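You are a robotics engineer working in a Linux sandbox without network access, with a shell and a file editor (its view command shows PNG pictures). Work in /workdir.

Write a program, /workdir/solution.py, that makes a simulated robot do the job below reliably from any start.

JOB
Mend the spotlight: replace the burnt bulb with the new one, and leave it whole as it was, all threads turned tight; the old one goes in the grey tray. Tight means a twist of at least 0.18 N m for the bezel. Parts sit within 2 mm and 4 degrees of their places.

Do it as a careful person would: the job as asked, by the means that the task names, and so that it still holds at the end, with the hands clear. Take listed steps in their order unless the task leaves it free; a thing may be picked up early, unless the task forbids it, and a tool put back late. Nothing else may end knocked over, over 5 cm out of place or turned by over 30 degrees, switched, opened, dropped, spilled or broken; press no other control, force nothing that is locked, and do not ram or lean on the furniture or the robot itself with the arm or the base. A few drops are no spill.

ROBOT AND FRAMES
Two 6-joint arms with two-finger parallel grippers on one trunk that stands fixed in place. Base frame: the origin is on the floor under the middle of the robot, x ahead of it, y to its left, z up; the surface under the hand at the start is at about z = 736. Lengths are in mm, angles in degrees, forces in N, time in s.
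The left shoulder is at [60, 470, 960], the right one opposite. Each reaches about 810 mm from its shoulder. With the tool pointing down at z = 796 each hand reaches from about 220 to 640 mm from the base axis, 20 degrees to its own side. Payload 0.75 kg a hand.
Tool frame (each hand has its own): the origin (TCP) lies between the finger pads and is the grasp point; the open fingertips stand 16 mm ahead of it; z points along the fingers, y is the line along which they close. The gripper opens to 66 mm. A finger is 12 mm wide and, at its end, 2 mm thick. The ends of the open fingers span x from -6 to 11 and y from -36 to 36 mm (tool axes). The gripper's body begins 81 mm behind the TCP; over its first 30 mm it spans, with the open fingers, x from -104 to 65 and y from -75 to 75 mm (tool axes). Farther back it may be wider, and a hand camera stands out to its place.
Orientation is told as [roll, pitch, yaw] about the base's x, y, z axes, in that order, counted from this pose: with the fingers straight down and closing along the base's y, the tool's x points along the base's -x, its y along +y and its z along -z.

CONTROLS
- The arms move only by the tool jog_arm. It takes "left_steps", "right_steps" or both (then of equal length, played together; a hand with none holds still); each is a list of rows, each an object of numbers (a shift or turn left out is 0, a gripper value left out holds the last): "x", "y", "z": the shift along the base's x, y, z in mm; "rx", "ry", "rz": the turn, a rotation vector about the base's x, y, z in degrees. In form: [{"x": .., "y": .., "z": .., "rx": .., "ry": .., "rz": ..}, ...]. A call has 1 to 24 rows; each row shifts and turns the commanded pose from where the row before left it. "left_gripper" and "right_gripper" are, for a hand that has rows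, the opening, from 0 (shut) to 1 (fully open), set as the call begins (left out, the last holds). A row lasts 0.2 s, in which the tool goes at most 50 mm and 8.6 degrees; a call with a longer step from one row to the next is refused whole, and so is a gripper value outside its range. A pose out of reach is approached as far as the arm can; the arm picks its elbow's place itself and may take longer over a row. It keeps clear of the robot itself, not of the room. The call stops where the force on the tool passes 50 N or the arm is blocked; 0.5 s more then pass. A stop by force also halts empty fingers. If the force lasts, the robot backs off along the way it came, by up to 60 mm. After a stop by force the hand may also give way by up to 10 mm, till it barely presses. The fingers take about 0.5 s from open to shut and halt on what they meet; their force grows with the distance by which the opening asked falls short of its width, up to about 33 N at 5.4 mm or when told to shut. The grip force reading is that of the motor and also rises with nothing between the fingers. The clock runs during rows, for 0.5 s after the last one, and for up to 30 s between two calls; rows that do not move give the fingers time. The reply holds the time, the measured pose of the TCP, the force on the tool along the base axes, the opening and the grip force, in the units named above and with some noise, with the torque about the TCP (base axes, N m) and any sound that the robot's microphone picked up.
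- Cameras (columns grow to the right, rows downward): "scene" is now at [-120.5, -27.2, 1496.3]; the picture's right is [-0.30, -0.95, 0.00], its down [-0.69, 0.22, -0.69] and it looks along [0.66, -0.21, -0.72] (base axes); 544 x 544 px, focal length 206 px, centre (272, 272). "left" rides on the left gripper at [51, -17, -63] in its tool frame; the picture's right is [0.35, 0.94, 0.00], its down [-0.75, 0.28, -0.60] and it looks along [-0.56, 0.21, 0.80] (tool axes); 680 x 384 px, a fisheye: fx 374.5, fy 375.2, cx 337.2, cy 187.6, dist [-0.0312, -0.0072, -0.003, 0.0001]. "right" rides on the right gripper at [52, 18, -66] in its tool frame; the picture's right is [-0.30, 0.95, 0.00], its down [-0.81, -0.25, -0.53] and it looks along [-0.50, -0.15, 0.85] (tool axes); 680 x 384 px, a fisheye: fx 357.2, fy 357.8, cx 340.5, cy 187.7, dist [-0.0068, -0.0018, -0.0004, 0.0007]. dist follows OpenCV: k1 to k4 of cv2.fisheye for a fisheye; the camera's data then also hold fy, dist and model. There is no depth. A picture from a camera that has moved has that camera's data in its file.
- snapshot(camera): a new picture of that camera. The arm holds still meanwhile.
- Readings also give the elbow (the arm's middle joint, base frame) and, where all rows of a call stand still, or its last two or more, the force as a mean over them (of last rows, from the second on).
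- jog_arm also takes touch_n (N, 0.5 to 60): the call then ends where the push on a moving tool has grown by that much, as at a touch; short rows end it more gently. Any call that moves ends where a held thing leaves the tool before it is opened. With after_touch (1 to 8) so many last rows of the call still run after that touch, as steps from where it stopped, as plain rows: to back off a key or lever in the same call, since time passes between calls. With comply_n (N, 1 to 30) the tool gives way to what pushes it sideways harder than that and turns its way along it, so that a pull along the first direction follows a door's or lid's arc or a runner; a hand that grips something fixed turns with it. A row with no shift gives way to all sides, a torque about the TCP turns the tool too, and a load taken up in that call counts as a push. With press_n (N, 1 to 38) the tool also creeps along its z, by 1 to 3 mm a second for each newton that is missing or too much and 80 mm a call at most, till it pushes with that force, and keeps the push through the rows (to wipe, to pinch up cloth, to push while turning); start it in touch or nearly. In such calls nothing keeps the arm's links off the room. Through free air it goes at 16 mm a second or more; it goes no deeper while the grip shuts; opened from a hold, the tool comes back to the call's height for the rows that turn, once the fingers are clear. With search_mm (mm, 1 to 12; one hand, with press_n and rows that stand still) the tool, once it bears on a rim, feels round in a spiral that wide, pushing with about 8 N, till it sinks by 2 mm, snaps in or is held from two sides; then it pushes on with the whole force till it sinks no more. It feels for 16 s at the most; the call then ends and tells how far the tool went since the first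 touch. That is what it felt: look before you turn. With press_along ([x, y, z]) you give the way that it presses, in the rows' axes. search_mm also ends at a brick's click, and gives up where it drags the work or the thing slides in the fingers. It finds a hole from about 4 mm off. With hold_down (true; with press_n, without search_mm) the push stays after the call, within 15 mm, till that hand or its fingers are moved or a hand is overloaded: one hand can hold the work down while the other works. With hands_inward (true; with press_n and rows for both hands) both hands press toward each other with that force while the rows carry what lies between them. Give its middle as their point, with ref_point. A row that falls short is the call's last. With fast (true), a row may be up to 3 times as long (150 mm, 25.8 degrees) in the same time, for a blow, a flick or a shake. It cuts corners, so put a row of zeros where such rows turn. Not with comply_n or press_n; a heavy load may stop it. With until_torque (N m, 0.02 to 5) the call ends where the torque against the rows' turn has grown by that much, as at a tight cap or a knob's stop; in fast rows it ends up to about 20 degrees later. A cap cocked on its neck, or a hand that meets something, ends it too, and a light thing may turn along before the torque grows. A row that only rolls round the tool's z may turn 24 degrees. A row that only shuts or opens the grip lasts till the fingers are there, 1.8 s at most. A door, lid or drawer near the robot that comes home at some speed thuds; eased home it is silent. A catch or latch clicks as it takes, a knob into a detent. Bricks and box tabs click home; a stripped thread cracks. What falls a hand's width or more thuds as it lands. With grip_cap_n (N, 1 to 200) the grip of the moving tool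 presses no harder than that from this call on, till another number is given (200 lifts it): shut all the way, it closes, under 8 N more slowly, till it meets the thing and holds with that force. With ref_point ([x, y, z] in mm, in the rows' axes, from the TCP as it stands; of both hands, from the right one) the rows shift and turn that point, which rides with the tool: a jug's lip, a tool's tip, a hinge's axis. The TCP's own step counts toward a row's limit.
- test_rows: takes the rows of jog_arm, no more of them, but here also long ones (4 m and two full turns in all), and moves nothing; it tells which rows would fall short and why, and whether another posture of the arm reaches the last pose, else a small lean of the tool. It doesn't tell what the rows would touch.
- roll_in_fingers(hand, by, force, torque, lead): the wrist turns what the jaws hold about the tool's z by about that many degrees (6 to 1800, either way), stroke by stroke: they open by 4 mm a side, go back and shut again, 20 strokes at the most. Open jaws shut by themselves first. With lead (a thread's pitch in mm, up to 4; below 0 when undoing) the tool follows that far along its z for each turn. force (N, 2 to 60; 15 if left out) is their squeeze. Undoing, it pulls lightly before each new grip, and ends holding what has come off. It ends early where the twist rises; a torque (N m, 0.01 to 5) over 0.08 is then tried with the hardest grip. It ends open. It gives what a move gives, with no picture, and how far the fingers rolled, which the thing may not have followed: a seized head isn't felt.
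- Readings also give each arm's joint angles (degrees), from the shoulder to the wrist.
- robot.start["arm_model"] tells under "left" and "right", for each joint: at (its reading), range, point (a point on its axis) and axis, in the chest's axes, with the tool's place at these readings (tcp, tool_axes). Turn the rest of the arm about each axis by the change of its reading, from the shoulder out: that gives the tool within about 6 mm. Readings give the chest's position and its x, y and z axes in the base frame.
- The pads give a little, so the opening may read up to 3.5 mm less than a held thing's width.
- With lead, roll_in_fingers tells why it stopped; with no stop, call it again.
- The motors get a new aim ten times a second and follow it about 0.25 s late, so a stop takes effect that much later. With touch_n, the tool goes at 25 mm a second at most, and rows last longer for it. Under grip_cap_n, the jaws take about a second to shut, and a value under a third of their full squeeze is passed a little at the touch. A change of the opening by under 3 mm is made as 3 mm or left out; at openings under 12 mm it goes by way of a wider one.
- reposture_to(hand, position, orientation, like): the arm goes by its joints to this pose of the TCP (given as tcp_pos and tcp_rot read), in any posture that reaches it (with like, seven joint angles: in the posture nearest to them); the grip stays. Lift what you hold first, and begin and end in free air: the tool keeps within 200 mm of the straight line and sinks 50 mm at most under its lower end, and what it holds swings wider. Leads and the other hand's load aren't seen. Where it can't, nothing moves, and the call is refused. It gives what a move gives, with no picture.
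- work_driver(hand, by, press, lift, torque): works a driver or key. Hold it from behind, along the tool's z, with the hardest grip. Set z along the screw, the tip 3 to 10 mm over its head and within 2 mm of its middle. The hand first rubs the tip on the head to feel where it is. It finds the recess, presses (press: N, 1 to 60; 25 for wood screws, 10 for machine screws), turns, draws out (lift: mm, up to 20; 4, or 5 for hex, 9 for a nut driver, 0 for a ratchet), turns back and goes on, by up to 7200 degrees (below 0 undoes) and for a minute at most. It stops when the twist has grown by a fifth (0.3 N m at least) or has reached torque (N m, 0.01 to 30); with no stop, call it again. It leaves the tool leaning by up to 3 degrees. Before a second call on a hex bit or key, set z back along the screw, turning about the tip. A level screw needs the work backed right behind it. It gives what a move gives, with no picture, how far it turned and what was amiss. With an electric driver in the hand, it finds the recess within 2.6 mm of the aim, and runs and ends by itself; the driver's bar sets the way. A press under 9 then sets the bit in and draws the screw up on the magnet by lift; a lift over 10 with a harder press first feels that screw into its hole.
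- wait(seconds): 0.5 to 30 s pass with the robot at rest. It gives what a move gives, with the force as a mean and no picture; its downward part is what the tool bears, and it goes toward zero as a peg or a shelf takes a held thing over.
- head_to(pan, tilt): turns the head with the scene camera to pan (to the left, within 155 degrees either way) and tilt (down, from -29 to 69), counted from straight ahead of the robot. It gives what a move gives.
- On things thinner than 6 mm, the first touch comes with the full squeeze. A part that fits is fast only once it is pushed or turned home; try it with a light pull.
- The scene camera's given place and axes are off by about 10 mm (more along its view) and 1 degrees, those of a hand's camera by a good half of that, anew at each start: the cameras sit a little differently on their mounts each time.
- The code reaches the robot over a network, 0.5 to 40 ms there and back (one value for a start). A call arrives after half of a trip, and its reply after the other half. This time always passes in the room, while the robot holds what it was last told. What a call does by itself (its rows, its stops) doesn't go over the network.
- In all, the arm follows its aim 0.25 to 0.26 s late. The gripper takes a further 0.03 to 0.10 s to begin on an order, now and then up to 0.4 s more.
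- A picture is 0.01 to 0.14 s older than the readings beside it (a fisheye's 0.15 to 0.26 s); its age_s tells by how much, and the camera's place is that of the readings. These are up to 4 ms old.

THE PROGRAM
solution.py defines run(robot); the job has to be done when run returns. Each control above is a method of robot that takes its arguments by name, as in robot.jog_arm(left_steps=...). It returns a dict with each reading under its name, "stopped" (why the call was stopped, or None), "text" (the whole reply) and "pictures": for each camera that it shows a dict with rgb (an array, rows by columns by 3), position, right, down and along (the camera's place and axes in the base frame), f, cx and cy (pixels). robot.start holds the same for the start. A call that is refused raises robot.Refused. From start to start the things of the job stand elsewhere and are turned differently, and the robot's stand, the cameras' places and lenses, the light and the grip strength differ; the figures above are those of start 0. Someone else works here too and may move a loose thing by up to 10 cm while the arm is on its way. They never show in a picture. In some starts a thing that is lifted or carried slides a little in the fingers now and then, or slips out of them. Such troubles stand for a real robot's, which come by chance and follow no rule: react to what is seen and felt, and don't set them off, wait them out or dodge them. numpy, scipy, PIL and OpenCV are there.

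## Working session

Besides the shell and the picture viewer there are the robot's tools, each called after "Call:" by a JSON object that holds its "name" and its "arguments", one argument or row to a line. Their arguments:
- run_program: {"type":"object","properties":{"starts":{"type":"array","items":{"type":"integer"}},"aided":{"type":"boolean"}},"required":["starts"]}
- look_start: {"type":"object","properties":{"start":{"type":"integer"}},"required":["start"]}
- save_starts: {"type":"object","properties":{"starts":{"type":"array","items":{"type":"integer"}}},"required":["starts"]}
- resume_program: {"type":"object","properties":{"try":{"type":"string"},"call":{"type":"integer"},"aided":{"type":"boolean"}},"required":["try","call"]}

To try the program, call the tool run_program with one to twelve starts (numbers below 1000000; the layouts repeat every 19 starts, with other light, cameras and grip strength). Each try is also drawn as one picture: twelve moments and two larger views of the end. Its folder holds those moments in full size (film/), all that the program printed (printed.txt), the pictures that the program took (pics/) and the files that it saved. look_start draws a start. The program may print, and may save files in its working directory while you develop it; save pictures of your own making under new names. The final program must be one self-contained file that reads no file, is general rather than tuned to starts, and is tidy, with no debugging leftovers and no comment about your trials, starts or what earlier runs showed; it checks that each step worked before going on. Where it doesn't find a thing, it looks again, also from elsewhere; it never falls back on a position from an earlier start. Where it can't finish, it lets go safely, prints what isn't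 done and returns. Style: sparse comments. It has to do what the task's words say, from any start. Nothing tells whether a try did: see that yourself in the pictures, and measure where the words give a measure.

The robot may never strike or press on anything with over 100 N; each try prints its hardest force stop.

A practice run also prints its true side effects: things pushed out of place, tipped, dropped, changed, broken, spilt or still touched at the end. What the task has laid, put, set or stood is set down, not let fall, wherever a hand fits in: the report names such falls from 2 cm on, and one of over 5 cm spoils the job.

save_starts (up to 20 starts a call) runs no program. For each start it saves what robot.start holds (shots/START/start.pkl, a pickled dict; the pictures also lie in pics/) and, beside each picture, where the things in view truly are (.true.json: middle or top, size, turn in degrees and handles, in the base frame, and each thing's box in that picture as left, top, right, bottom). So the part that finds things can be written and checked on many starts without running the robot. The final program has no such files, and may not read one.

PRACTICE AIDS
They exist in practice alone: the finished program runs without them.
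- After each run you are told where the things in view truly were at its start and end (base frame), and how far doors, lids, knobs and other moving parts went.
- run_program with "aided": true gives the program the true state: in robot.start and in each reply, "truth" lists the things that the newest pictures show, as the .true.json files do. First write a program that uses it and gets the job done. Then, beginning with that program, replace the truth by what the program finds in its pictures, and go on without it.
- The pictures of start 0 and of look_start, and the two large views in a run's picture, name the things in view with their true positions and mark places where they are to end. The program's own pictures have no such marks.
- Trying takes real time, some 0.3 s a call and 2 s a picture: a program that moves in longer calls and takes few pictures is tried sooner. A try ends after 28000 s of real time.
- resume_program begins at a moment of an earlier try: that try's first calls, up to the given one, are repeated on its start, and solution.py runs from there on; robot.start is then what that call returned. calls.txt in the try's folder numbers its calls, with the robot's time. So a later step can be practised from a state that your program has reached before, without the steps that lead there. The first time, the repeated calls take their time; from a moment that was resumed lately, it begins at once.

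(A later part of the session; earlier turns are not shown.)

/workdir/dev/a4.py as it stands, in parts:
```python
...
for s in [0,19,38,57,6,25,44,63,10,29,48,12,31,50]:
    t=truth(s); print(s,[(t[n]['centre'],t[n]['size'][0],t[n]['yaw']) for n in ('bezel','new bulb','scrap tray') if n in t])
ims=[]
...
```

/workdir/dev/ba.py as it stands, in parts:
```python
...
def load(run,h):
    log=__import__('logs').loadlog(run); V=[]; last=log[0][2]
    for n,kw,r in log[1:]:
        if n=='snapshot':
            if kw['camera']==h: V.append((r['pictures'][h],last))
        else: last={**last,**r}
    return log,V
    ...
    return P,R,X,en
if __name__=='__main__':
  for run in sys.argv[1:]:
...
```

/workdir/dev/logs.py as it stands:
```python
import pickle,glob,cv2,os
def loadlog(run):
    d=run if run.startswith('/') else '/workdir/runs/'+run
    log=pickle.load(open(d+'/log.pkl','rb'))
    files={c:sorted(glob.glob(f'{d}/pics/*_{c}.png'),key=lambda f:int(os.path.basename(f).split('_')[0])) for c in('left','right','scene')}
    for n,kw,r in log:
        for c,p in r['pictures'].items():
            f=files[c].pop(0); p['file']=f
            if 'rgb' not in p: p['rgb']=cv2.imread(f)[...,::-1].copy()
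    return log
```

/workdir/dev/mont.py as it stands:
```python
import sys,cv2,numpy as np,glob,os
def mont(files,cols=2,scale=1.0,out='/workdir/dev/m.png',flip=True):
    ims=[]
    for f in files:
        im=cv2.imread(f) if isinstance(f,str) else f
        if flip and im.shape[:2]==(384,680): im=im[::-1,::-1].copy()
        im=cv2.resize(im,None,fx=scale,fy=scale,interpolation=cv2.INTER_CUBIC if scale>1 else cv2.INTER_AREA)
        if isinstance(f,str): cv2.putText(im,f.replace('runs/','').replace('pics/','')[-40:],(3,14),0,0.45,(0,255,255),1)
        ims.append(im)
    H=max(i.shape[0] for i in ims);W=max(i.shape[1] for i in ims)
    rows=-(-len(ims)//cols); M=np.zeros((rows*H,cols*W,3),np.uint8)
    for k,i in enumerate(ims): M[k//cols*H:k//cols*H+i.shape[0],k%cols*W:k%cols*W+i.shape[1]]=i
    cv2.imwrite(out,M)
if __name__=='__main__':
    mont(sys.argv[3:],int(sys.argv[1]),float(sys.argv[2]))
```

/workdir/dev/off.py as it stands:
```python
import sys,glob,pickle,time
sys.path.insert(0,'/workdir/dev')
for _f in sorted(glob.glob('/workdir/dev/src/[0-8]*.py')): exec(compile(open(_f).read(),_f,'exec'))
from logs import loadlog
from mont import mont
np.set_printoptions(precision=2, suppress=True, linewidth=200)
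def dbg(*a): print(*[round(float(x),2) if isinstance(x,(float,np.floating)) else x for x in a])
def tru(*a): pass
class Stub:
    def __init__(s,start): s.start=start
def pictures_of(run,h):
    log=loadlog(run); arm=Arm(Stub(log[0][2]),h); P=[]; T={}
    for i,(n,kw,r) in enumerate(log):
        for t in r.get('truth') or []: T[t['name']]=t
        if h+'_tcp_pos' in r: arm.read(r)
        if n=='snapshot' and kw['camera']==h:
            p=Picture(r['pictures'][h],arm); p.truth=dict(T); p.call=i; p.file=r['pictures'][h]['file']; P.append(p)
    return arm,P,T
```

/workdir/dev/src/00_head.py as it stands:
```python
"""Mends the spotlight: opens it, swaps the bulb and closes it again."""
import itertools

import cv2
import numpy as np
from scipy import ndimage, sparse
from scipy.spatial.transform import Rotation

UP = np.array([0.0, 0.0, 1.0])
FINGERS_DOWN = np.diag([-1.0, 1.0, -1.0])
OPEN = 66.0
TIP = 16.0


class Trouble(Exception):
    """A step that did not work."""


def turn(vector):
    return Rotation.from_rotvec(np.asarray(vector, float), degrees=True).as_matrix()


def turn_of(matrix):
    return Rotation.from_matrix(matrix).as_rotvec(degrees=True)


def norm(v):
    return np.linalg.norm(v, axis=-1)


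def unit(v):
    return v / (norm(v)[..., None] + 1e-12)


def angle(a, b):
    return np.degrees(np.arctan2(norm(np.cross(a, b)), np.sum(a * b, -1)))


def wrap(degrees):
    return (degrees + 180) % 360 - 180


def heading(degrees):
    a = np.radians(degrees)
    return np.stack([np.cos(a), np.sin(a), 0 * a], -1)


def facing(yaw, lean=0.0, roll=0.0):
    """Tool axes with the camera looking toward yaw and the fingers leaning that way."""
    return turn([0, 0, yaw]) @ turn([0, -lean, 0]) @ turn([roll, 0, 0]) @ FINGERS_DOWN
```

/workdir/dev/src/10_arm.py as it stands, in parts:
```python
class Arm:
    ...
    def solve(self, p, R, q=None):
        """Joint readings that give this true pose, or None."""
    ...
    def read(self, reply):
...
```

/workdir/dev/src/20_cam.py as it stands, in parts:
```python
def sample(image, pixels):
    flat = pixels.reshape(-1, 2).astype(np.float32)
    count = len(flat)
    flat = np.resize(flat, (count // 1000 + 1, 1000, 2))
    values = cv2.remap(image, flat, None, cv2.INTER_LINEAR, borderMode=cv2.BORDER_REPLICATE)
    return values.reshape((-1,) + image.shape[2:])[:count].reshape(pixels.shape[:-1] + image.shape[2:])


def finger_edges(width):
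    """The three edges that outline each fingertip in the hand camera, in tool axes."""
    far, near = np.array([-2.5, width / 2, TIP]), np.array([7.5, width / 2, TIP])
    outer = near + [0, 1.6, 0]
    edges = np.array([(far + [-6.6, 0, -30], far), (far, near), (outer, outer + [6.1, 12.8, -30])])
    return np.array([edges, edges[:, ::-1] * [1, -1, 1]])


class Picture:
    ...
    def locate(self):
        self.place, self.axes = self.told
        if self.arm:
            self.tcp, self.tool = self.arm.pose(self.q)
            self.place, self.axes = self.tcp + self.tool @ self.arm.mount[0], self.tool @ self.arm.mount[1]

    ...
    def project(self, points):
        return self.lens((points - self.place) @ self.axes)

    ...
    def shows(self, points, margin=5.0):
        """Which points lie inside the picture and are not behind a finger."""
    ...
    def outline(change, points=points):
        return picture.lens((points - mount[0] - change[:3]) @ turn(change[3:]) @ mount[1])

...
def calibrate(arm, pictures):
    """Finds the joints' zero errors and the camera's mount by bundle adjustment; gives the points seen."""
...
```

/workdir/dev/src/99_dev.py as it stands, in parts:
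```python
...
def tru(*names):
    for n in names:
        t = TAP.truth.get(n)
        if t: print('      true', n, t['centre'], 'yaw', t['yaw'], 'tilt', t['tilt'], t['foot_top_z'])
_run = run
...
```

```bash
cd /workdir/dev; cat > a6.py <<'E'
from off import *
import off
off.dbg=lambda *a:0
for run,h in (('009_start0','left'),('009_start16','left'),('009_start13','right'),('004_start6','left'),('004_start6','right'),('004_start1','left'),('004_start1','right')):
    arm,P,T=pictures_of(run,h)
    O=[p for p in P if p.width>65]
    f=off.fit_fingers; got=[]
    def g(*a):
        c,i,d=f(*a); got.append((c,i)); return c,i*1e-4,d
    off.fit_fingers=g; X=calibrate(arm,O); off.fit_fingers=f
    c,i=got[0]; m=arm.given_mount
    tips=np.array([[2.5,33,16],[2.5,-33,16]])
    loc=(tips-m[0]-c[:3])@turn(c[3:])@m[1]; t2=arm.mount[0]+loc@arm.mount[1].T
    print(run,h,arm.offset,'tip mid',t2.mean(0),'dir',unit(t2[0]-t2[1])*57.3)
    X=calibrate(arm,O)
    pickle.dump((arm.offset,arm.mount,X),open(f'cal_{run}_{h}.pkl','wb'))
E
python3 a6.py
```

```text
009_start0 left [ 0.   -0.06  0.01 -1.71  0.06  0.37] tip mid [ 3.57 -0.22 15.01] dir [ 0.08 57.3   0.14]
009_start16 left [ 0.    0.57 -0.18  2.24  1.14  0.29] tip mid [ 3.11  0.41 16.05] dir [-0.47 57.3   0.08]
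009_start13 right [ 0.    0.73 -0.29 -2.4   0.53  0.4 ] tip mid [ 3.14  0.81 14.68] dir [ 0.02 57.3   0.23]
004_start6 left [-0.    0.49 -0.75  0.04 -1.22 -3.84] tip mid [ 3.92 -0.32 15.03] dir [-0.11 57.3   0.05]
004_start6 right [-0.   -0.32 -0.07 -3.26 -0.54  2.1 ] tip mid [ 3.34  0.17 16.03] dir [-0.18 57.3  -0.18]
004_start1 left [-0.    0.1  -0.08 -2.12  1.07 -0.61] tip mid [ 3.06  0.4  15.69] dir [ 0.15 57.3   0.03]
004_start1 right [-0.    0.13 -0.24 -4.39 -1.28  0.09] tip mid [ 3.2   0.73 15.17] dir [ 0.31 57.3  -0.  ]
```

```bash
cd /workdir/dev; sed -i 's/np.array(\[-2.5, width \/ 2, TIP\]), np.array(\[7.5, width \/ 2, TIP\])/np.array([-1.7, width \/ 2, TIP]), np.array([8.3, width \/ 2, TIP])/' src/20_cam.py; sed -i 's/^TIP = 16.0/TIP = 15.4/' src/00_head.py; python3 a6.py >/dev/null
cat > prof.py <<'E'
from off import *
def rzmap(P,xy,rs,zs,n=90):
    a=np.arange(n)*360/n; H=heading(a); Tn=heading(a+90)
    G=np.array(np.meshgrid(rs,zs)).transpose(1,2,0)
    X=np.r_[xy[:2],0]+G[...,0,None,None]*H+G[...,1,None,None]*UP
    S=np.zeros((3,)+G.shape[:2]);N=S+1e-6
    for p in P:
        uv=p.project(X); nn=unit(p.project(X+.1*Tn)-uv)[...,::-1]*[1,-1]
        g=norm(sample(p.soft,uv+.7*nn)-sample(p.soft,uv-.7*nn)); g=g/(g+25); v=p.shows(X)
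        c=H@unit(np.r_[p.place[:2]-xy[:2],0])
        for k,m in enumerate((c>.5,np.abs(c)<=.5,c<-.5)):
            S[k]+=(g*v)[...,m].sum(-1);N[k]+=v[...,m].sum(-1)
    return S/N
def show(M,rs,zs,z0,k,px=10):
    out=[]
    for m in list(M)+[M.mean(0)]:
        f=px*(rs[1]-rs[0])/k
        im=cv2.applyColorMap(np.clip(m/m.max()*255,0,255).astype(np.uint8)[::-1],cv2.COLORMAP_INFERNO); im=cv2.resize(im,None,fx=f,fy=f,interpolation=cv2.INTER_CUBIC)
        for r in range(0,60,5):
            x=int((r*k-rs[0])/k*px+f/2); im[::4,x:x+1]=200; cv2.putText(im,str(r),(x+2,im.shape[0]-4),0,.4,(255,255,255))
        for z in range(-100,120,5):
            y=int((zs[-1]-z0-z*k)/k*px+f/2)
            if 0<=y<im.shape[0]: im[y,::4]=200; cv2.putText(im,str(z),(2,y-2),0,.4,(255,255,255))
        out.append(im)
    return np.hstack(out)
def centre(P,xy,rs,zs,steps=(2,1,.5,.25)):
    xy=np.array(xy[:2],float)
    for st in steps:
        C=[xy+st*np.array(d) for d in itertools.product((-1,0,1),repeat=2)]
        xy=C[np.argmax([np.sort(rzmap(P,c,rs,zs,24).mean(0).ravel())[-4:].mean() for c in C])]
    return xy
def near(P,c,n): return sorted([p for p in P if p.shows(np.array([c]),25)[0]],key=lambda p:norm(p.place-c))[:n]
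if __name__=='__main__':
    run,h='009_start0','left'
    arm,P,T=pictures_of(run,h); arm.offset,arm.mount,X=pickle.load(open(f'cal_{run}_{h}.pkl','rb'))
    for p in P: p.locate()
    k=59/55; ims=[]
    for name,rmax,px in (('bezel',33,9),('new bulb',17,16)):
        t=T[name]; Q=near(P,np.array(t['centre']),8); f,top=t['foot_top_z']
        xy=centre(Q,t['centre'],np.arange(rmax*.4,rmax,.5),np.arange(top-6,top+3,.5)); print(name,xy,t)
        rs=np.arange(1,rmax,.3);zs=np.arange(f-4,top+4,.3)
        ims.append(show(rzmap(Q,xy,rs,zs,48),rs,zs,f,k,px))
    W=max(i.shape[1] for i in ims); cv2.imwrite('m.png',np.vstack([np.pad(i,((0,0),(0,W-i.shape[1]),(0,0))) for i in ims]))
E
time python3 prof.py
```

```text
bezel [476.75  91.25] {'name': 'bezel', 'centre': [479.0, 91.0, 811.0], 'size': [59.0, 59.0, 68.0], 'yaw': -76.0, 'tilt': 0, 'foot_top_z': [777.0, 845.0]}
new bulb [372.5   54.75] {'name': 'new bulb', 'centre': [372.0, 52.0, 750.0], 'size': [26.0, 26.0, 27.0], 'yaw': -159.0, 'tilt': 0, 'foot_top_z': [736.0, 763.0]}
real	0m9.244s
user	0m9.015s
sys	0m0.475s
```

View /workdir/dev/m.png

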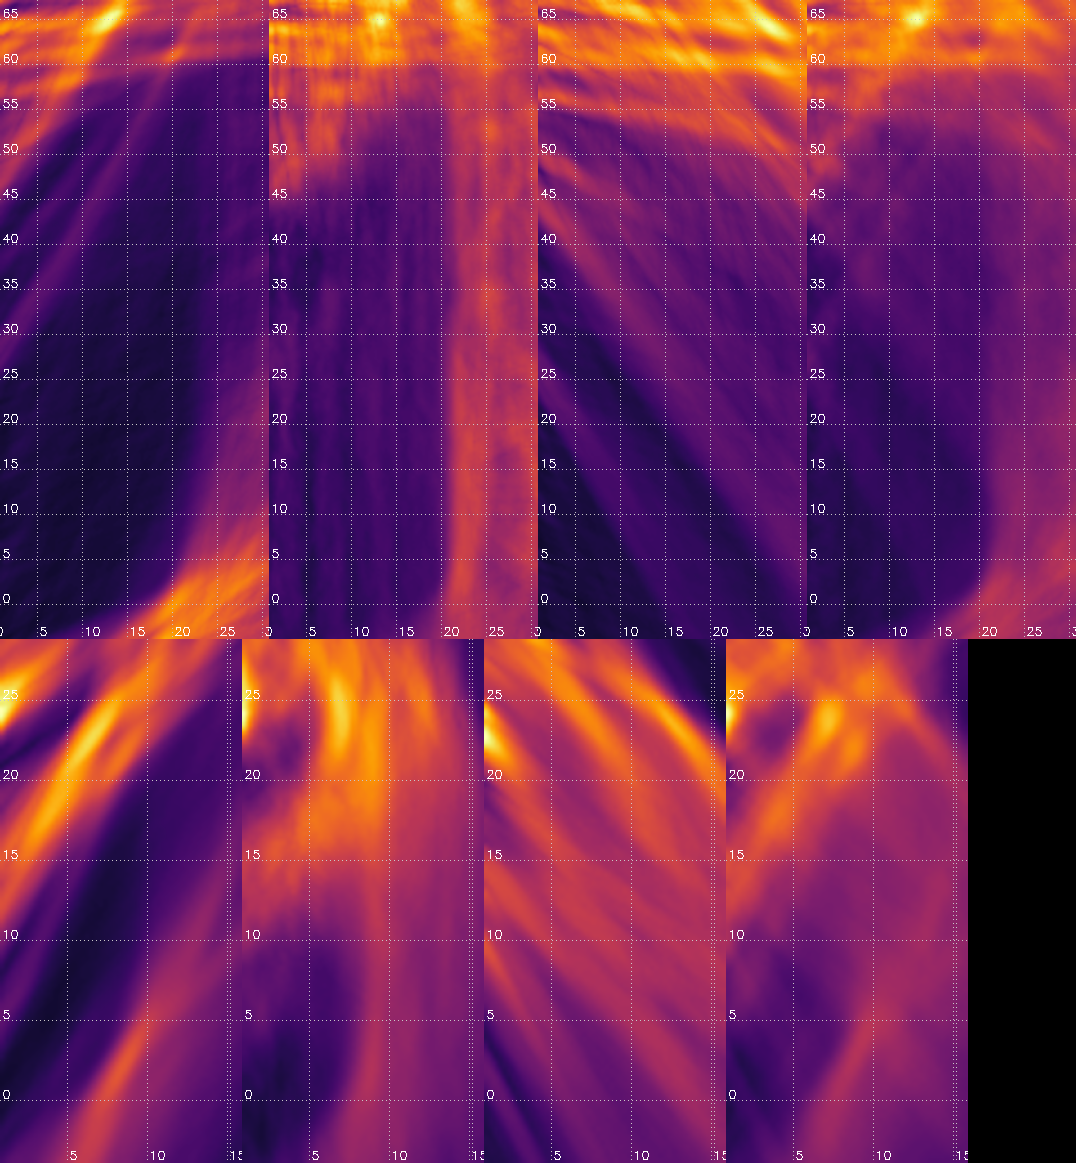

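```bash
cd /workdir/dev; cat > a7.py <<'E'
import glob,cv2,numpy as np
from mont import mont
F=glob.glob('/workdir/shots/*/pics/000_[lr]*t.png')
v=[(cv2.imread(f)[...,1]>=250).mean() for f in F]; m=[np.percentile(cv2.imread(f)[...,1],75) for f in F]
o=np.argsort(m); print(np.array(m)[o],np.round(np.array(v)[o],2))
G=sorted(glob.glob('/workdir/runs/009_start16/pics/*_left.png'))
mont([F[i] for i in (o[0],o[-2],o[-3])]+[G[i] for i in (3,27,33)],3,.7)
E
python3 a7.py
```

```text
[161. 162. 165. 176. 177. 180. 183. 184. 184. 186. 186. 187. 189. 190.
 190. 196. 196. 196. 197. 199. 200. 200. 201. 202. 203. 204. 205. 206.
 207. 207. 207. 209. 209. 210. 210. 211. 213. 214. 214. 215. 216. 217.
 218. 219. 219. 220. 223. 224. 224. 228. 228. 228. 229. 232. 236. 241.
 246. 246. 254. 254. 255. 255.] [0.   0.   0.03 0.07 0.   0.   0.   0.   0.   0.   0.04 0.   0.   0.05
 0.   0.   0.09 0.   0.12 0.01 0.04 0.   0.   0.01 0.   0.02 0.   0.07
 0.1  0.12 0.   0.09 0.   0.08 0.   0.   0.   0.05 0.06 0.08 0.01 0.15
 0.   0.12 0.09 0.05 0.06 0.11 0.08 0.11 0.03 0.01 0.   0.13 0.17 0.17
 0.23 0.18 0.29 0.35 0.46 0.47]
```

View /workdir/dev/m.png

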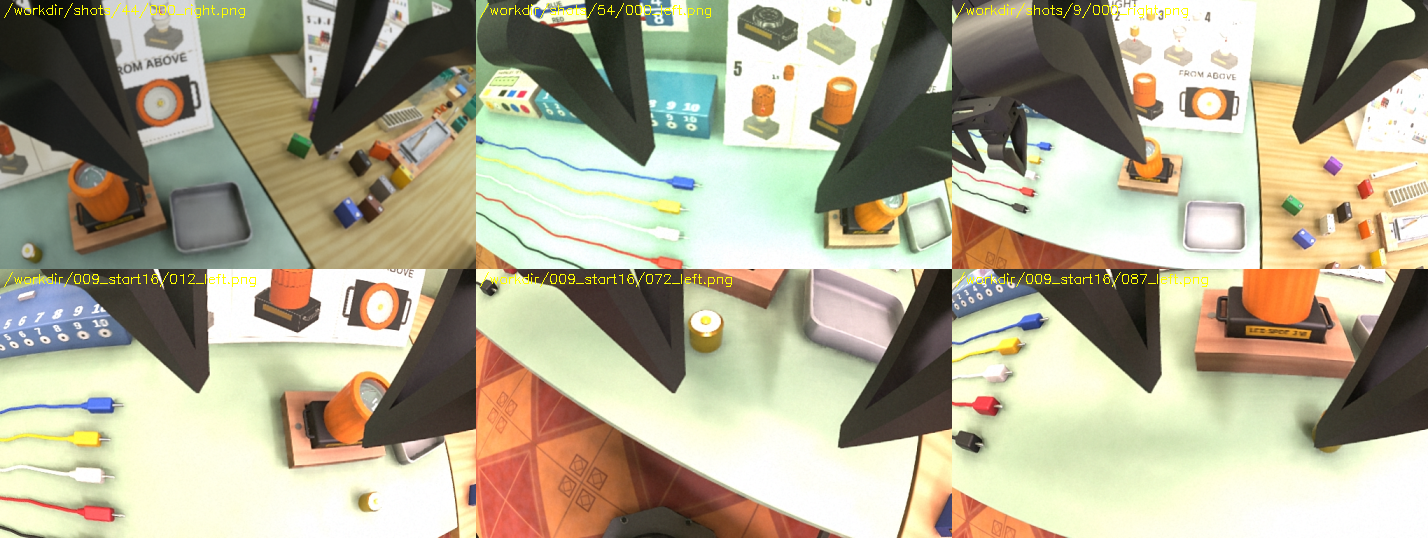

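```bash
cd /workdir/dev; cat > src/30_solid.py <<'E'

class Shape:
    """A turned part: its section, the rims that show as edges and the walls that show in outline."""

    CELL = 0.25

    def __init__(self, name, section, rims, walls):
        self.name, self.section = name, np.array(section, float)
        self.rims, self.walls = np.array(rims, float), np.array(walls, float).reshape(-1, 2, 2)
        self.radius, self.height = self.section.max(0)
        self.low = self.section[:, 1].min()
        mirrored = np.vstack([self.section, self.section[::-1] * [-1, 1]]) - [-self.radius - 1, self.low - 1]
        filled = np.zeros((mirrored.max(0)[::-1] / self.CELL).astype(int) + 5, np.uint8)
        for half in np.split(mirrored, 2):
            cv2.fillPoly(filled, [np.round(half / self.CELL).astype(np.int32)], 1)
        self.filled = cv2.erode(filled, np.ones((5, 5), np.uint8)) > 0

    def holds(self, points):
        row = np.clip((points[..., 2] - self.low + 1) / self.CELL + 0.5, 0, len(self.filled) - 1)
        column = np.minimum((norm(points[..., :2]) + self.radius + 1) / self.CELL + 0.5, self.filled.shape[1] - 1)
        return self.filled[row.astype(int), column.astype(int)]

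    def edges(self, eye):
        points, tangents = [], []
        for radius, z in self.rims:
            around = np.linspace(0, 360, int(12 + 1.6 * radius), endpoint=False)
            points.append(radius * heading(around) + z * UP)
            tangents.append(heading(around + 90))
        for (r0, z0), (r1, z1) in self.walls:
            grazing = (r0 + (eye[2] - z0) * (r1 - r0) / (z1 - z0)) / (norm(eye[:2]) + 1e-9)
            count = int(abs(z1 - z0) / 3) + 1
            for side in (-1, 1) if abs(grazing) < 0.9 else ():
                out = heading(np.degrees(np.arctan2(eye[1], eye[0]) + side * np.arccos(grazing)))
                along = (r1 - r0) * out + (z1 - z0) * UP
                points.append(r0 * out + z0 * UP + (np.arange(count)[:, None] + 0.5) / count * along)
                tangents.append(np.tile(unit(along), (count, 1)))
        return np.vstack(points), np.vstack(tangents)


def swing(a, b):
    """The shortest turn from direction a to direction b."""
    axis = np.cross(a, b)
    return turn(angle(a, b) * unit(axis if norm(axis) > 1e-9 else np.cross(a, [0.6, 0.8, 0.0])))


class Solid:
    """A shape at a place: the middle of its foot, its axis and its size."""

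    def __init__(self, shape, foot, scale, axis=UP):
        self.shape, self.foot, self.scale, self.axis = shape, np.array(foot, float), scale, unit(np.array(axis, float))
        self.frame = swing(UP, self.axis)
        self.radius, self.height = shape.radius * scale, shape.height * scale
        self.tilt, self.match = angle(self.axis, UP), 0.0

    def at(self, level):
        return self.foot + level * self.scale * self.axis

    @property
    def middle(self):
        return self.at(self.shape.height / 2)

    def moved(self, shift, R=np.eye(3)):
        return Solid(self.shape, shift + R @ self.foot, self.scale, R @ self.axis)

    def local(self, points):
        return (points - self.foot) @ self.frame / self.scale

    def edges(self, picture, others=(), anywhere=False):
        """Points on the edges that the camera can see, with their directions."""
        points, tangents = self.shape.edges(self.local(picture.place))
        points, tangents = self.foot + self.scale * points @ self.frame.T, tangents @ self.frame.T
        steps = np.r_[0.8:8:0.8, 8:80:1.6]
        way = points[:, None] + steps[:, None] * unit(picture.place - points)[:, None]
        seen = np.ones(len(points), bool) if anywhere else picture.shows(points)
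        for solid in (self, *others):
            seen &= ~solid.shape.holds(solid.local(way)).any(1)
        return points[seen], tangents[seen]


def across(picture, points, tangents):
    pixels = picture.project(points)
    return pixels, unit(picture.project(points + 0.1 * tangents) - pixels)[..., ::-1] * [1, -1]


def grain(picture, blur):
    """The direction of the picture's edges as a doubled angle, spread over some pixels."""
    gx, gy = (cv2.Sobel(picture.soft, -1, dx, 1 - dx) / 8 for dx in (1, 0))
    xx, yy, xy = (gx * gx).sum(2), (gy * gy).sum(2), (gx * gy).sum(2)
    doubled = np.dstack([xx - yy, 2 * xy]) / (xx + yy + 40)[..., None]
    return cv2.GaussianBlur(doubled, (0, 0), blur) * np.float32(np.hypot(1, blur / 1.6))


def outline_scores(solid, pictures, shifts, slack, others=()):
    """How well the solid's edges lie on the pictures' edges at each shift."""
    total, count, whole = np.zeros(len(shifts)), np.zeros(len(shifts)), 1.0
    for picture in pictures:
        points, tangents = solid.edges(picture, others, anywhere=True)
        n = across(picture, points, tangents)[1]
        moved = points + shifts[:, None]
        seen = picture.shows(moved)
        blur = max(0.7, slack * picture.focal[0] / norm(solid.middle - picture.place))
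        fits = sample(grain(picture, blur), picture.project(moved)) * np.c_[n[:, 0] ** 2 - n[:, 1] ** 2, 2 * n[:, 0] * n[:, 1]]
        total += (np.minimum(fits.sum(-1), 1) * seen).sum(1)
        count += seen.sum(1)
        whole = max(whole, len(points))
    return total / (count + 0.3 * whole)


def peaks(scores, shifts, count, apart):
    scores, best = scores.copy(), []
    while len(best) < count and np.isfinite(scores.max()):
        best.append(shifts[scores.argmax()])
        scores[norm(shifts - best[-1]) < apart] = -np.inf
    return best


def lattice(reach, step):
    return step * np.array(list(itertools.product(*[np.arange(-int(r / step), int(r / step) + 1) for r in reach])), float)


def nearest_edges(picture, pixels, normals, reach):
    """For each pixel the offset of the likeliest edge along its normal, and how clear it is."""
    steps = np.arange(-np.ceil(reach) - 1.5, np.ceil(reach) + 1.51, 0.5)
    line, side = pixels[:, None] + steps[:, None] * normals[:, None], (normals[:, ::-1] * [1.5, -1.5])[:, None]
    left, right = sample(picture.soft, line + side), sample(picture.soft, line - side)
    colours = (left + right + sample(picture.soft, line)) / 3
    strength, steps = norm(colours[:, 2:] - colours[:, :-2]), steps[2:-2]
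    before, here, after = strength[:, :-2], strength[:, 1:-1], strength[:, 2:]
    peak = (here >= before) & (here > after) & (here > 0.6 * norm(left - right)[:, 2:-2])
    clear = peak * here ** 2 / (here ** 2 + 12)
    best = (clear * here ** 0.3 * np.exp(-(steps / reach) ** 2)).argmax(1)
    b, h, a, clear = (v[np.arange(len(best)), best] for v in (before, here, after, clear))
    return steps[best] + np.clip(0.25 * (a - b) / np.maximum(2 * h - a - b, 1e-6), -0.25, 0.25), clear


def refine(solid, pictures, shift=(10, 10, 10), tilt=0.0, size=0.0, others=(), slack=2.5):
    """Pulls the solid onto the pictures' edges; shift, tilt and size tell how freely."""
    spread = np.r_[shift, tilt, tilt, tilt, size] + 1e-5
    done = np.zeros(7)
    for reach in slack * np.array([1, 1, 0.7, 0.7, 0.5, 0.35, 0.25, 0.25]):
        H, g, hits, count = np.diag(spread ** -2), -done / spread ** 2, 0.0, 0
        for picture in pictures:
            points, tangents = solid.edges(picture, others)
            if len(points) < 5:
                continue
            pixels, normals = across(picture, points, tangents)
            span = max(2.0, reach * picture.focal[0] / norm(solid.middle - picture.place))
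            off, clear = nearest_edges(picture, pixels, normals, span)
            slope = np.array([np.sum((picture.project(points + d) - pixels) * normals, 1) for d in 0.1 * np.eye(3)]).T * 10
            lever = points - solid.foot
            J = np.c_[slope, np.radians(np.cross(lever, slope)), np.sum(lever * slope, 1)]
            weight = clear / (1 + (off / (0.6 * span)) ** 2) ** 2 / span ** 2
            H, g = H + J.T * weight @ J, g + J.T * weight @ off
            hits, count = hits + np.sum(clear * np.exp(-(off / (0.8 * span)) ** 2)), count + len(points)
        step = np.linalg.solve(H, g)
        done += step
        solid = solid.changed(step)
    solid.match = hits / (count + 8)
    return solid


def fit(solid, pictures, reach, tilt=0.0, size=0.0, others=(), step=2.0, tries=4):
    """Finds the solid within reach of where it is given."""
    shifts = lattice(reach, step)
    starts = peaks(outline_scores(solid, pictures, shifts, step / 2, others), shifts, tries, 1.5 * step)
    fits = [refine(solid.moved(shift), pictures, reach, tilt, size, others) for shift in starts]
    return max(fits, key=lambda found: found.match)

E
python3 - <<'E'
s=open('/workdir/dev/src/30_solid.py').read()
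s=s.replace("""    def local(self, points):""","""    def changed(self, step):
        return Solid(self.shape, self.foot + step[:3], self.scale * (1 + step[6]), turn(step[3:6]) @ self.axis)

    def local(self, points):""")
open('/workdir/dev/src/30_solid.py','w').write(s)
E
cat > src/35_shapes.py <<'E'

BEZEL = Shape("bezel", [(23.5, 0), (26.5, 0), (27.3, 60), (25.5, 63.1), (20, 63.1), (20, 60), (23.5, 58)],
              [(26.5, 0), (27.3, 60), (25.5, 63.1), (20, 63.1)], [(26.5, 0), (27.3, 60)])
BULB = Shape("bulb", [(0, 0), (10, 0), (12, 2), (12, 21), (10, 23), (0, 23)], [(12, 2), (12, 21), (9, 23)], [(12, 2), (12, 21)])

E
cat >> off.py <<'E'
def overlay(p,solids,zoom=None,size=420,pad=1.25,others=(),gamma=1):
    if not isinstance(solids,(list,tuple)): solids=[solids]
    U=[p.project(s.edges(p,[o for o in list(solids)+list(others) if o is not s and isinstance(o,Solid)])[0]) for s in solids]
    A=np.vstack(U)
    if len(A)<3: A=np.array([[150,0],[530,380.]])
    c=(A.min(0)+A.max(0))/2; z=zoom or size/(np.ptp(A,axis=0).max()*pad)
    M=np.array([[-z,0,size/2+z*c[0]],[0,-z,size/2+z*c[1]]])
    im=cv2.warpAffine(p.rgb[...,::-1],M,(size,size),flags=cv2.INTER_CUBIC); im=(255*(im/255.)**gamma).astype(np.uint8)
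    for u,col in zip(U,[(255,0,0),(255,0,255),(0,0,255),(0,200,0)]*3):
        for x in u@M[:,:2].T+M[:,2]: cv2.circle(im,tuple(np.round(x*8).astype(int)),8,col,-1,cv2.LINE_AA,3)
    cv2.putText(im,str(getattr(p,'call','')),(3,14),0,.45,(0,255,255))
    return im
def near(P,c,n): return sorted([p for p in P if p.shows(np.array([c]),25)[0]],key=lambda p:norm(p.place-c))[:n]
def calibrated(run,h):
    arm,P,T=pictures_of(run,h); arm.offset,arm.mount,X=pickle.load(open(f'/workdir/dev/cal_{run}_{h}.pkl','rb'))
    for p in P: p.locate()
    return arm,P,T
E
cat > a8.py <<'E'
from off import *
ims=[]
for run,h in (('009_start0','left'),('009_start16','left'),('009_start13','right'),('004_start6','left'),('004_start6','right'),('004_start1','left'),('004_start1','right')):
    arm,P,T=calibrated(run,h)
    for name,sh in (('bezel',BEZEL),('new bulb',BULB)):
        t=T[name]; f=np.r_[t['centre'][:2],t['foot_top_z'][0]]; Q=near(P,np.array(t['centre']),8); k=T['lamp body']['size'][0]/97
        t0=time.time(); s=fit(Solid(sh,f,k),Q,(12,12,8),size=.05,tilt=3)
        print(run,h,name,s.foot-f,round(s.scale/k,3),s.axis*57.3,round(s.match,2),round(time.time()-t0,1))
        if run in('009_start0','009_start13'): ims+=[overlay(p,s,size=380) for p in (Q[0],Q[3])]
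mont(ims,4)
E
python3 a8.py
```

```text
009_start0 left bezel [2.89 4.79 0.7 ] 1.013 [ 0.79  0.52 57.29] 0.68 1.6
009_start0 left new bulb [4.22 4.15 1.06] 0.999 [-0.47 -0.33 57.3 ] 0.65 0.9
009_start16 left bezel [-8.65 -6.62 -5.02] 1.004 [ 1.57  0.18 57.28] 0.71 1.5
009_start16 left new bulb [-8.47 -5.02 -3.96] 1.0 [-0.96 -0.46 57.29] 0.69 0.8
009_start13 right bezel [ 2.48 -7.13 -3.96] 1.004 [ 1.18  0.14 57.29] 0.75 1.6
009_start13 right new bulb [ 5.28 -7.04 -3.1 ] 0.995 [-1.73 -0.45 57.27] 0.69 0.8
004_start6 left bezel [ 6.52  0.2  -2.06] 1.015 [ 1.08 -0.5  57.29] 0.74 1.5
004_start6 left new bulb [ 7.62  0.52 -1.51] 1.004 [-1.11 -0.95 57.28] 0.77 0.8
004_start6 right bezel [ 8.97 -9.67  3.84] 1.013 [ 1.06  0.05 57.29] 0.73 1.5
004_start6 right new bulb [12.69 -7.65  4.67] 1.007 [-1.01 -1.84 57.26] 0.78 0.8
004_start1 left bezel [-0.57  6.38  1.84] 1.009 [ 0.96 -0.16 57.29] 0.75 1.6
004_start1 left new bulb [1.59 5.87 1.67] 0.998 [-1.76  1.13 57.26] 0.56 0.9
004_start1 right bezel [ 10.81 -14.95  10.02] 0.974 [ 0.3   1.02 57.29] 0.31 1.5
004_start1 right new bulb [ 15.18 -15.11   1.75] 0.987 [-1.64  1.22 57.26] 0.73 0.8
```

View /workdir/dev/m.png

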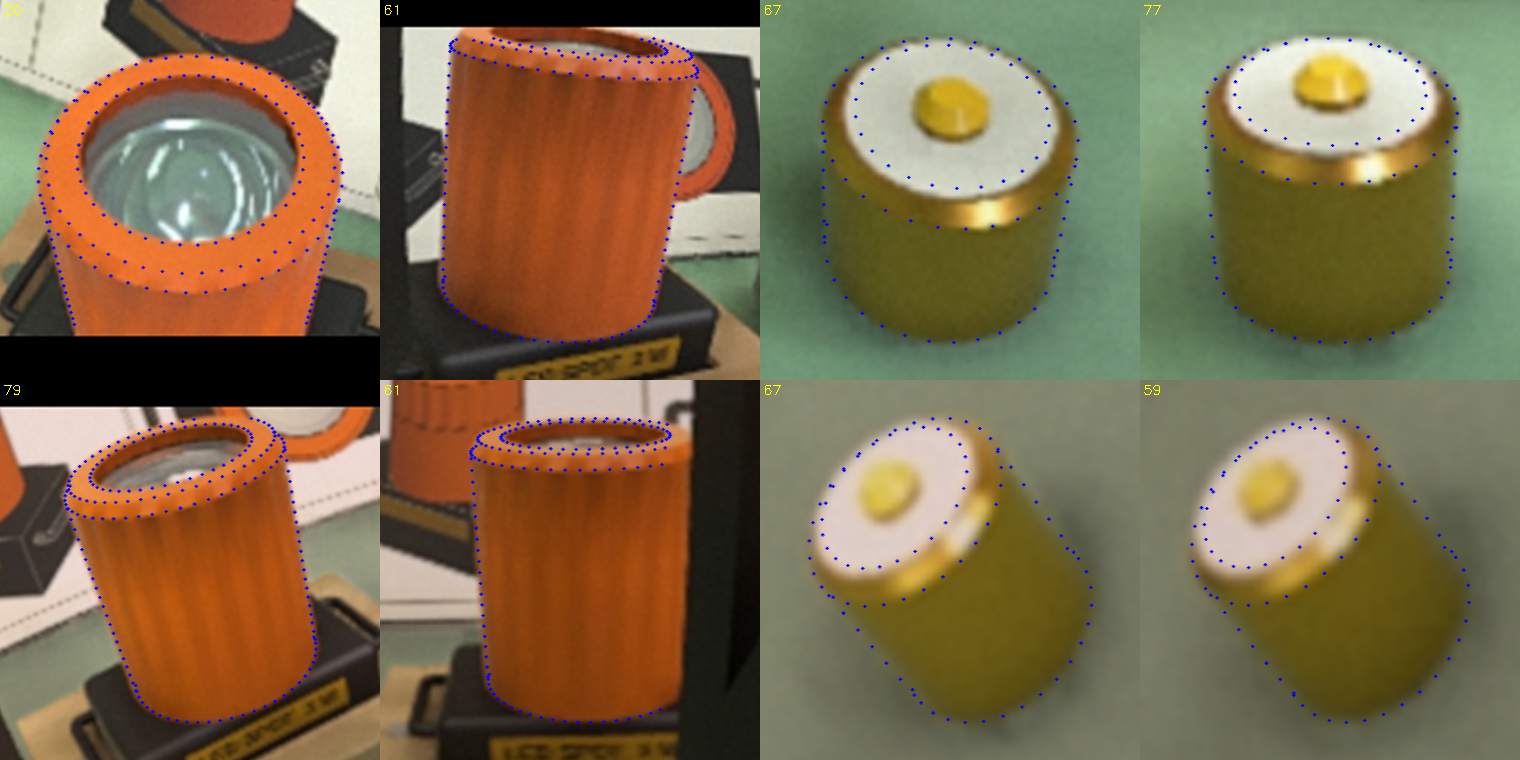

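```bash
cd /workdir; ls; ls dev dev/src runs; cat dev/src/00_head.py dev/src/10_arm.py
```

```text
dev
pics
runs
shots
solution.py
start0
dev:
a1.py
a2.py
a3.py
a4.py
a5.py
a6.py
a7.py
a8.py
ba.py
ba_004_start1_left.pkl
ba_004_start1_right.pkl
ba_004_start6_left.pkl
ba_004_start6_right.pkl
ba_009_start0_left.pkl
ba_009_start13_right.pkl
ba_009_start16_left.pkl
cal_004_start1_left.pkl
cal_004_start1_right.pkl
cal_004_start6_left.pkl
cal_004_start6_right.pkl
cal_009_start0_left.pkl
cal_009_start13_right.pkl
cal_009_start16_left.pkl
e1.py
e2.py
e3.py
e4.py
e5.py
e6.py
kin.py
lib0.py
logs.py
m.png
mont.py
off.py
plot.py
prof.py
src
truth.py
txt.py

dev/src:
00_head.py
10_arm.py
20_cam.py
30_solid.py
35_shapes.py
99_dev.py

runs:
002_start0
003_start0
004_start1
004_start6
006_start10
007_start10
009_start0
009_start13
009_start16
"""Mends the spotlight: opens it, swaps the bulb and closes it again."""
import itertools

import cv2
import numpy as np
from scipy import ndimage, sparse
from scipy.spatial.transform import Rotation

UP = np.array([0.0, 0.0, 1.0])
FINGERS_DOWN = np.diag([-1.0, 1.0, -1.0])
OPEN = 66.0
TIP = 15.4


class Trouble(Exception):
    """A step that did not work."""


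def turn(vector):
    return Rotation.from_rotvec(np.asarray(vector, float), degrees=True).as_matrix()


def turn_of(matrix):
    return Rotation.from_matrix(matrix).as_rotvec(degrees=True)


def norm(v):
    return np.linalg.norm(v, axis=-1)


def unit(v):
    return v / (norm(v)[..., None] + 1e-12)


def angle(a, b):
    return np.degrees(np.arctan2(norm(np.cross(a, b)), np.sum(a * b, -1)))


def wrap(degrees):
    return (degrees + 180) % 360 - 180


def heading(degrees):
    a = np.radians(degrees)
    return np.stack([np.cos(a), np.sin(a), 0 * a], -1)


def facing(yaw, lean=0.0, roll=0.0):
    """Tool axes with the camera looking toward yaw and the fingers leaning that way."""
    return turn([0, 0, yaw]) @ turn([0, -lean, 0]) @ turn([roll, 0, 0]) @ FINGERS_DOWN


class Arm:
    """One arm, steered joint by joint so that the friction of each can be allowed for."""

    JOINTS = [0, 1, 3, 4, 5, 6]
    BAND = np.array([0.16, 1.1, 0.45, 0.3, 0.28, 0.15])

    def __init__(self, robot, side):
        self.robot, self.side = robot, side
        model = robot.start["arm_model"][side]
        chest = np.array(robot.start["chest position"])
        self.zero = np.array(model["at"])[self.JOINTS]
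        self.limits = np.array(model["range"])[self.JOINTS]
        self.points = np.array(model["point"])[self.JOINTS] + chest
        self.axes = unit(np.array(model["axis"])[self.JOINTS])
        self.tool = np.array(model["tcp"]) + chest, turn(turn_of(np.array(model["tool_axes"]).T))
        self.shoulder = self.points[1]
        self.offset = np.zeros(6)
        self.band = self.BAND.copy()
        self.sag = np.zeros(6)
        self.way = np.zeros(6)
        self.read(robot.start)
        self.aim = self.q.copy()
        place, axes = Picture(robot.start["pictures"][side]).told
        self.mount = self.given_mount = (place - self.told[0]) @ self.told[1], self.told[1].T @ axes

    def chain(self, q):
        """TCP, tool axes and Jacobian (per degree) at these joint angles."""
        R, t, axes, points = np.eye(3), np.zeros(3), [], []
        for axis, point, change in zip(self.axes, self.points, np.radians(q - self.zero)):
            axes.append(R @ axis)
            points.append(R @ point + t)
            Q = cv2.Rodrigues(axis * change)[0]
            t, R = t + R @ (point - Q @ point), R @ Q
        p, axes = R @ self.tool[0] + t, np.array(axes)
        return p, R @ self.tool[1], np.vstack([np.radians(np.cross(axes, p - points)).T, axes.T])

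    def pose(self, q=None):
        return self.chain((self.q if q is None else q) + self.offset)[:2]

    def solve(self, p, R, q=None):
        """Joint readings that give this true pose, or None."""
        q = (self.q if q is None else q).copy()
        for _ in range(40):
            at, axes, J = self.chain(q + self.offset)
            error = np.r_[p - at, turn_of(R @ axes.T)]
            if np.abs(error).max() < 0.005:
                inside = (q > self.limits[:, 0] + 3) & (q < self.limits[:, 1] - 3)
                return q if inside.all() else None
            step = np.linalg.solve(J.T @ J + 1e-4 * np.eye(6), J.T @ error)
            q += step * min(1, 15 / np.abs(step).max())
            q[2] = max(q[2], 26.0)
        return None

    def read(self, reply):
        get = lambda name: np.array(reply[f"{self.side}_{name}"], float)
        q = get("joint angles")[self.JOINTS]
        self.told = get("tcp_pos"), Rotation.from_euler("xyz", get("tcp_rot"), degrees=True).as_matrix() @ FINGERS_DOWN
        p, R, J = self.chain(q)
        A = np.vstack([J, np.eye(6)])
        self.q = q + np.linalg.lstsq(A, np.r_[self.told[0] - p, turn_of(self.told[1] @ R.T), np.zeros(6)], rcond=None)[0]
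        self.width, self.squeeze = float(get("width")), float(get("grasp_force"))
        self.force, self.torque = get("ft_force"), get("ft_torque")

    def play(self, aims, width=None, **options):
        """Sends joint aims, one a row."""
        for first in range(0, len(aims), 24):
            rows, (p0, R0, _) = [], self.chain(self.aim)
            for aim in aims[first:first + 24]:
                p, R, _ = self.chain(aim)
                rows.append(dict(zip(("x", "y", "z", "rx", "ry", "rz"), map(float, np.r_[p - p0, turn_of(R @ R0.T)]))))
                p0, R0, self.aim = p, R, aim.copy()
            if width is not None:
                options[self.side + "_gripper"] = float(np.clip(width / OPEN, 0, 1))
            reply = self.robot.jog_arm(**{self.side + "_steps": rows}, **options)
            self.read(reply)
            if reply["stopped"]:
                self.aim, self.way = self.q + self.sag, np.zeros(6)
                raise Trouble(f"the {self.side} arm was stopped: {reply['stopped']}")

    def follow(self, path, rest=1, **options):
        """Runs through joint angles, leading each joint by its friction."""
        start, before = self.q, self.way.copy()
        aims, aim, last, run = [], self.aim, self.q, np.zeros(6)
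        for q in path:
            moves = np.abs(q - last) > 0.015
            way = np.where(moves, np.sign(q - last), self.way)
            turned = way != self.way
            if turned.any():
                aim = np.where(turned, last + self.sag + 0.8 * way * self.band, aim)
                aims.append(aim)
            run = np.where(turned, 0, run) + np.where(moves, np.abs(q - last), 0)
            aim = np.where(moves, q + self.sag + way * self.band, aim)
            aims.append(aim)
            last, self.way = np.where(moves, q, last), way
        self.play(aims + [aim] * rest, **options)
        miss = np.where(run > 0, last - self.q, 0)
        sure = (before * self.way < 0) & (np.abs(self.q - start) > 0.15) & (np.abs(self.q - start).max() < 15)
        wider = np.clip(self.band + 0.25 * sure * miss * self.way, 0.4 * self.BAND, 2 * self.BAND) - self.band
        self.band += wider
        self.sag += miss - wider * self.way

    def line(self, p, R, step, twist=6.0):
        p0, R0 = self.pose()
        rotation = turn_of(R @ R0.T)
        count = int(max(norm(p - p0) / step, norm(rotation) / twist)) + 1
        path = [self.q]
        for part in np.arange(1, count + 1) / count:
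            path.append(self.solve(p0 + part * (p - p0), turn(part * rotation) @ R0, path[-1]))
            if path[-1] is None:
                raise Trouble(f"the {self.side} arm does not reach")
        return path[1:]

    def move(self, p, R, step=20.0, **options):
        self.follow(self.line(p, R, step), **options)

    def nudge(self, p, R, **options):
        """One short step toward a pose, reversing only the joints that have to."""
        at, axes, J = self.chain(self.q + self.offset)
        weight = np.array([1, 1, 0.6, 1.2, 1.2, 0.6])
        A, b = J * weight[:, None], np.r_[p - at, turn_of(R @ axes.T)] * weight
        best = None
        for used in itertools.product((0, 1), repeat=6):
            B = A * used
            step = np.linalg.solve(B.T @ B + 0.02 * np.eye(6), B.T @ b)
            cost = norm(B @ step - b) ** 2 + 0.02 * step @ step
            cost += np.sum((norm(A.T) * used * np.where(step * self.way > 0, 0.02, 0.03 + 0.08 * self.band)) ** 2)
            if best is None or cost < best[0]:
                best = cost, step
        self.follow([self.q + best[1]], **options)

    def settle(self, p, R, within=0.5, tries=6):
        for _ in range(tries):
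            at, axes = self.pose()
            if norm((p - at) * [1, 1, 0.6]) < within and norm(turn_of(R @ axes.T)) < 0.5 + within:
                return
            self.nudge(p, R)
```

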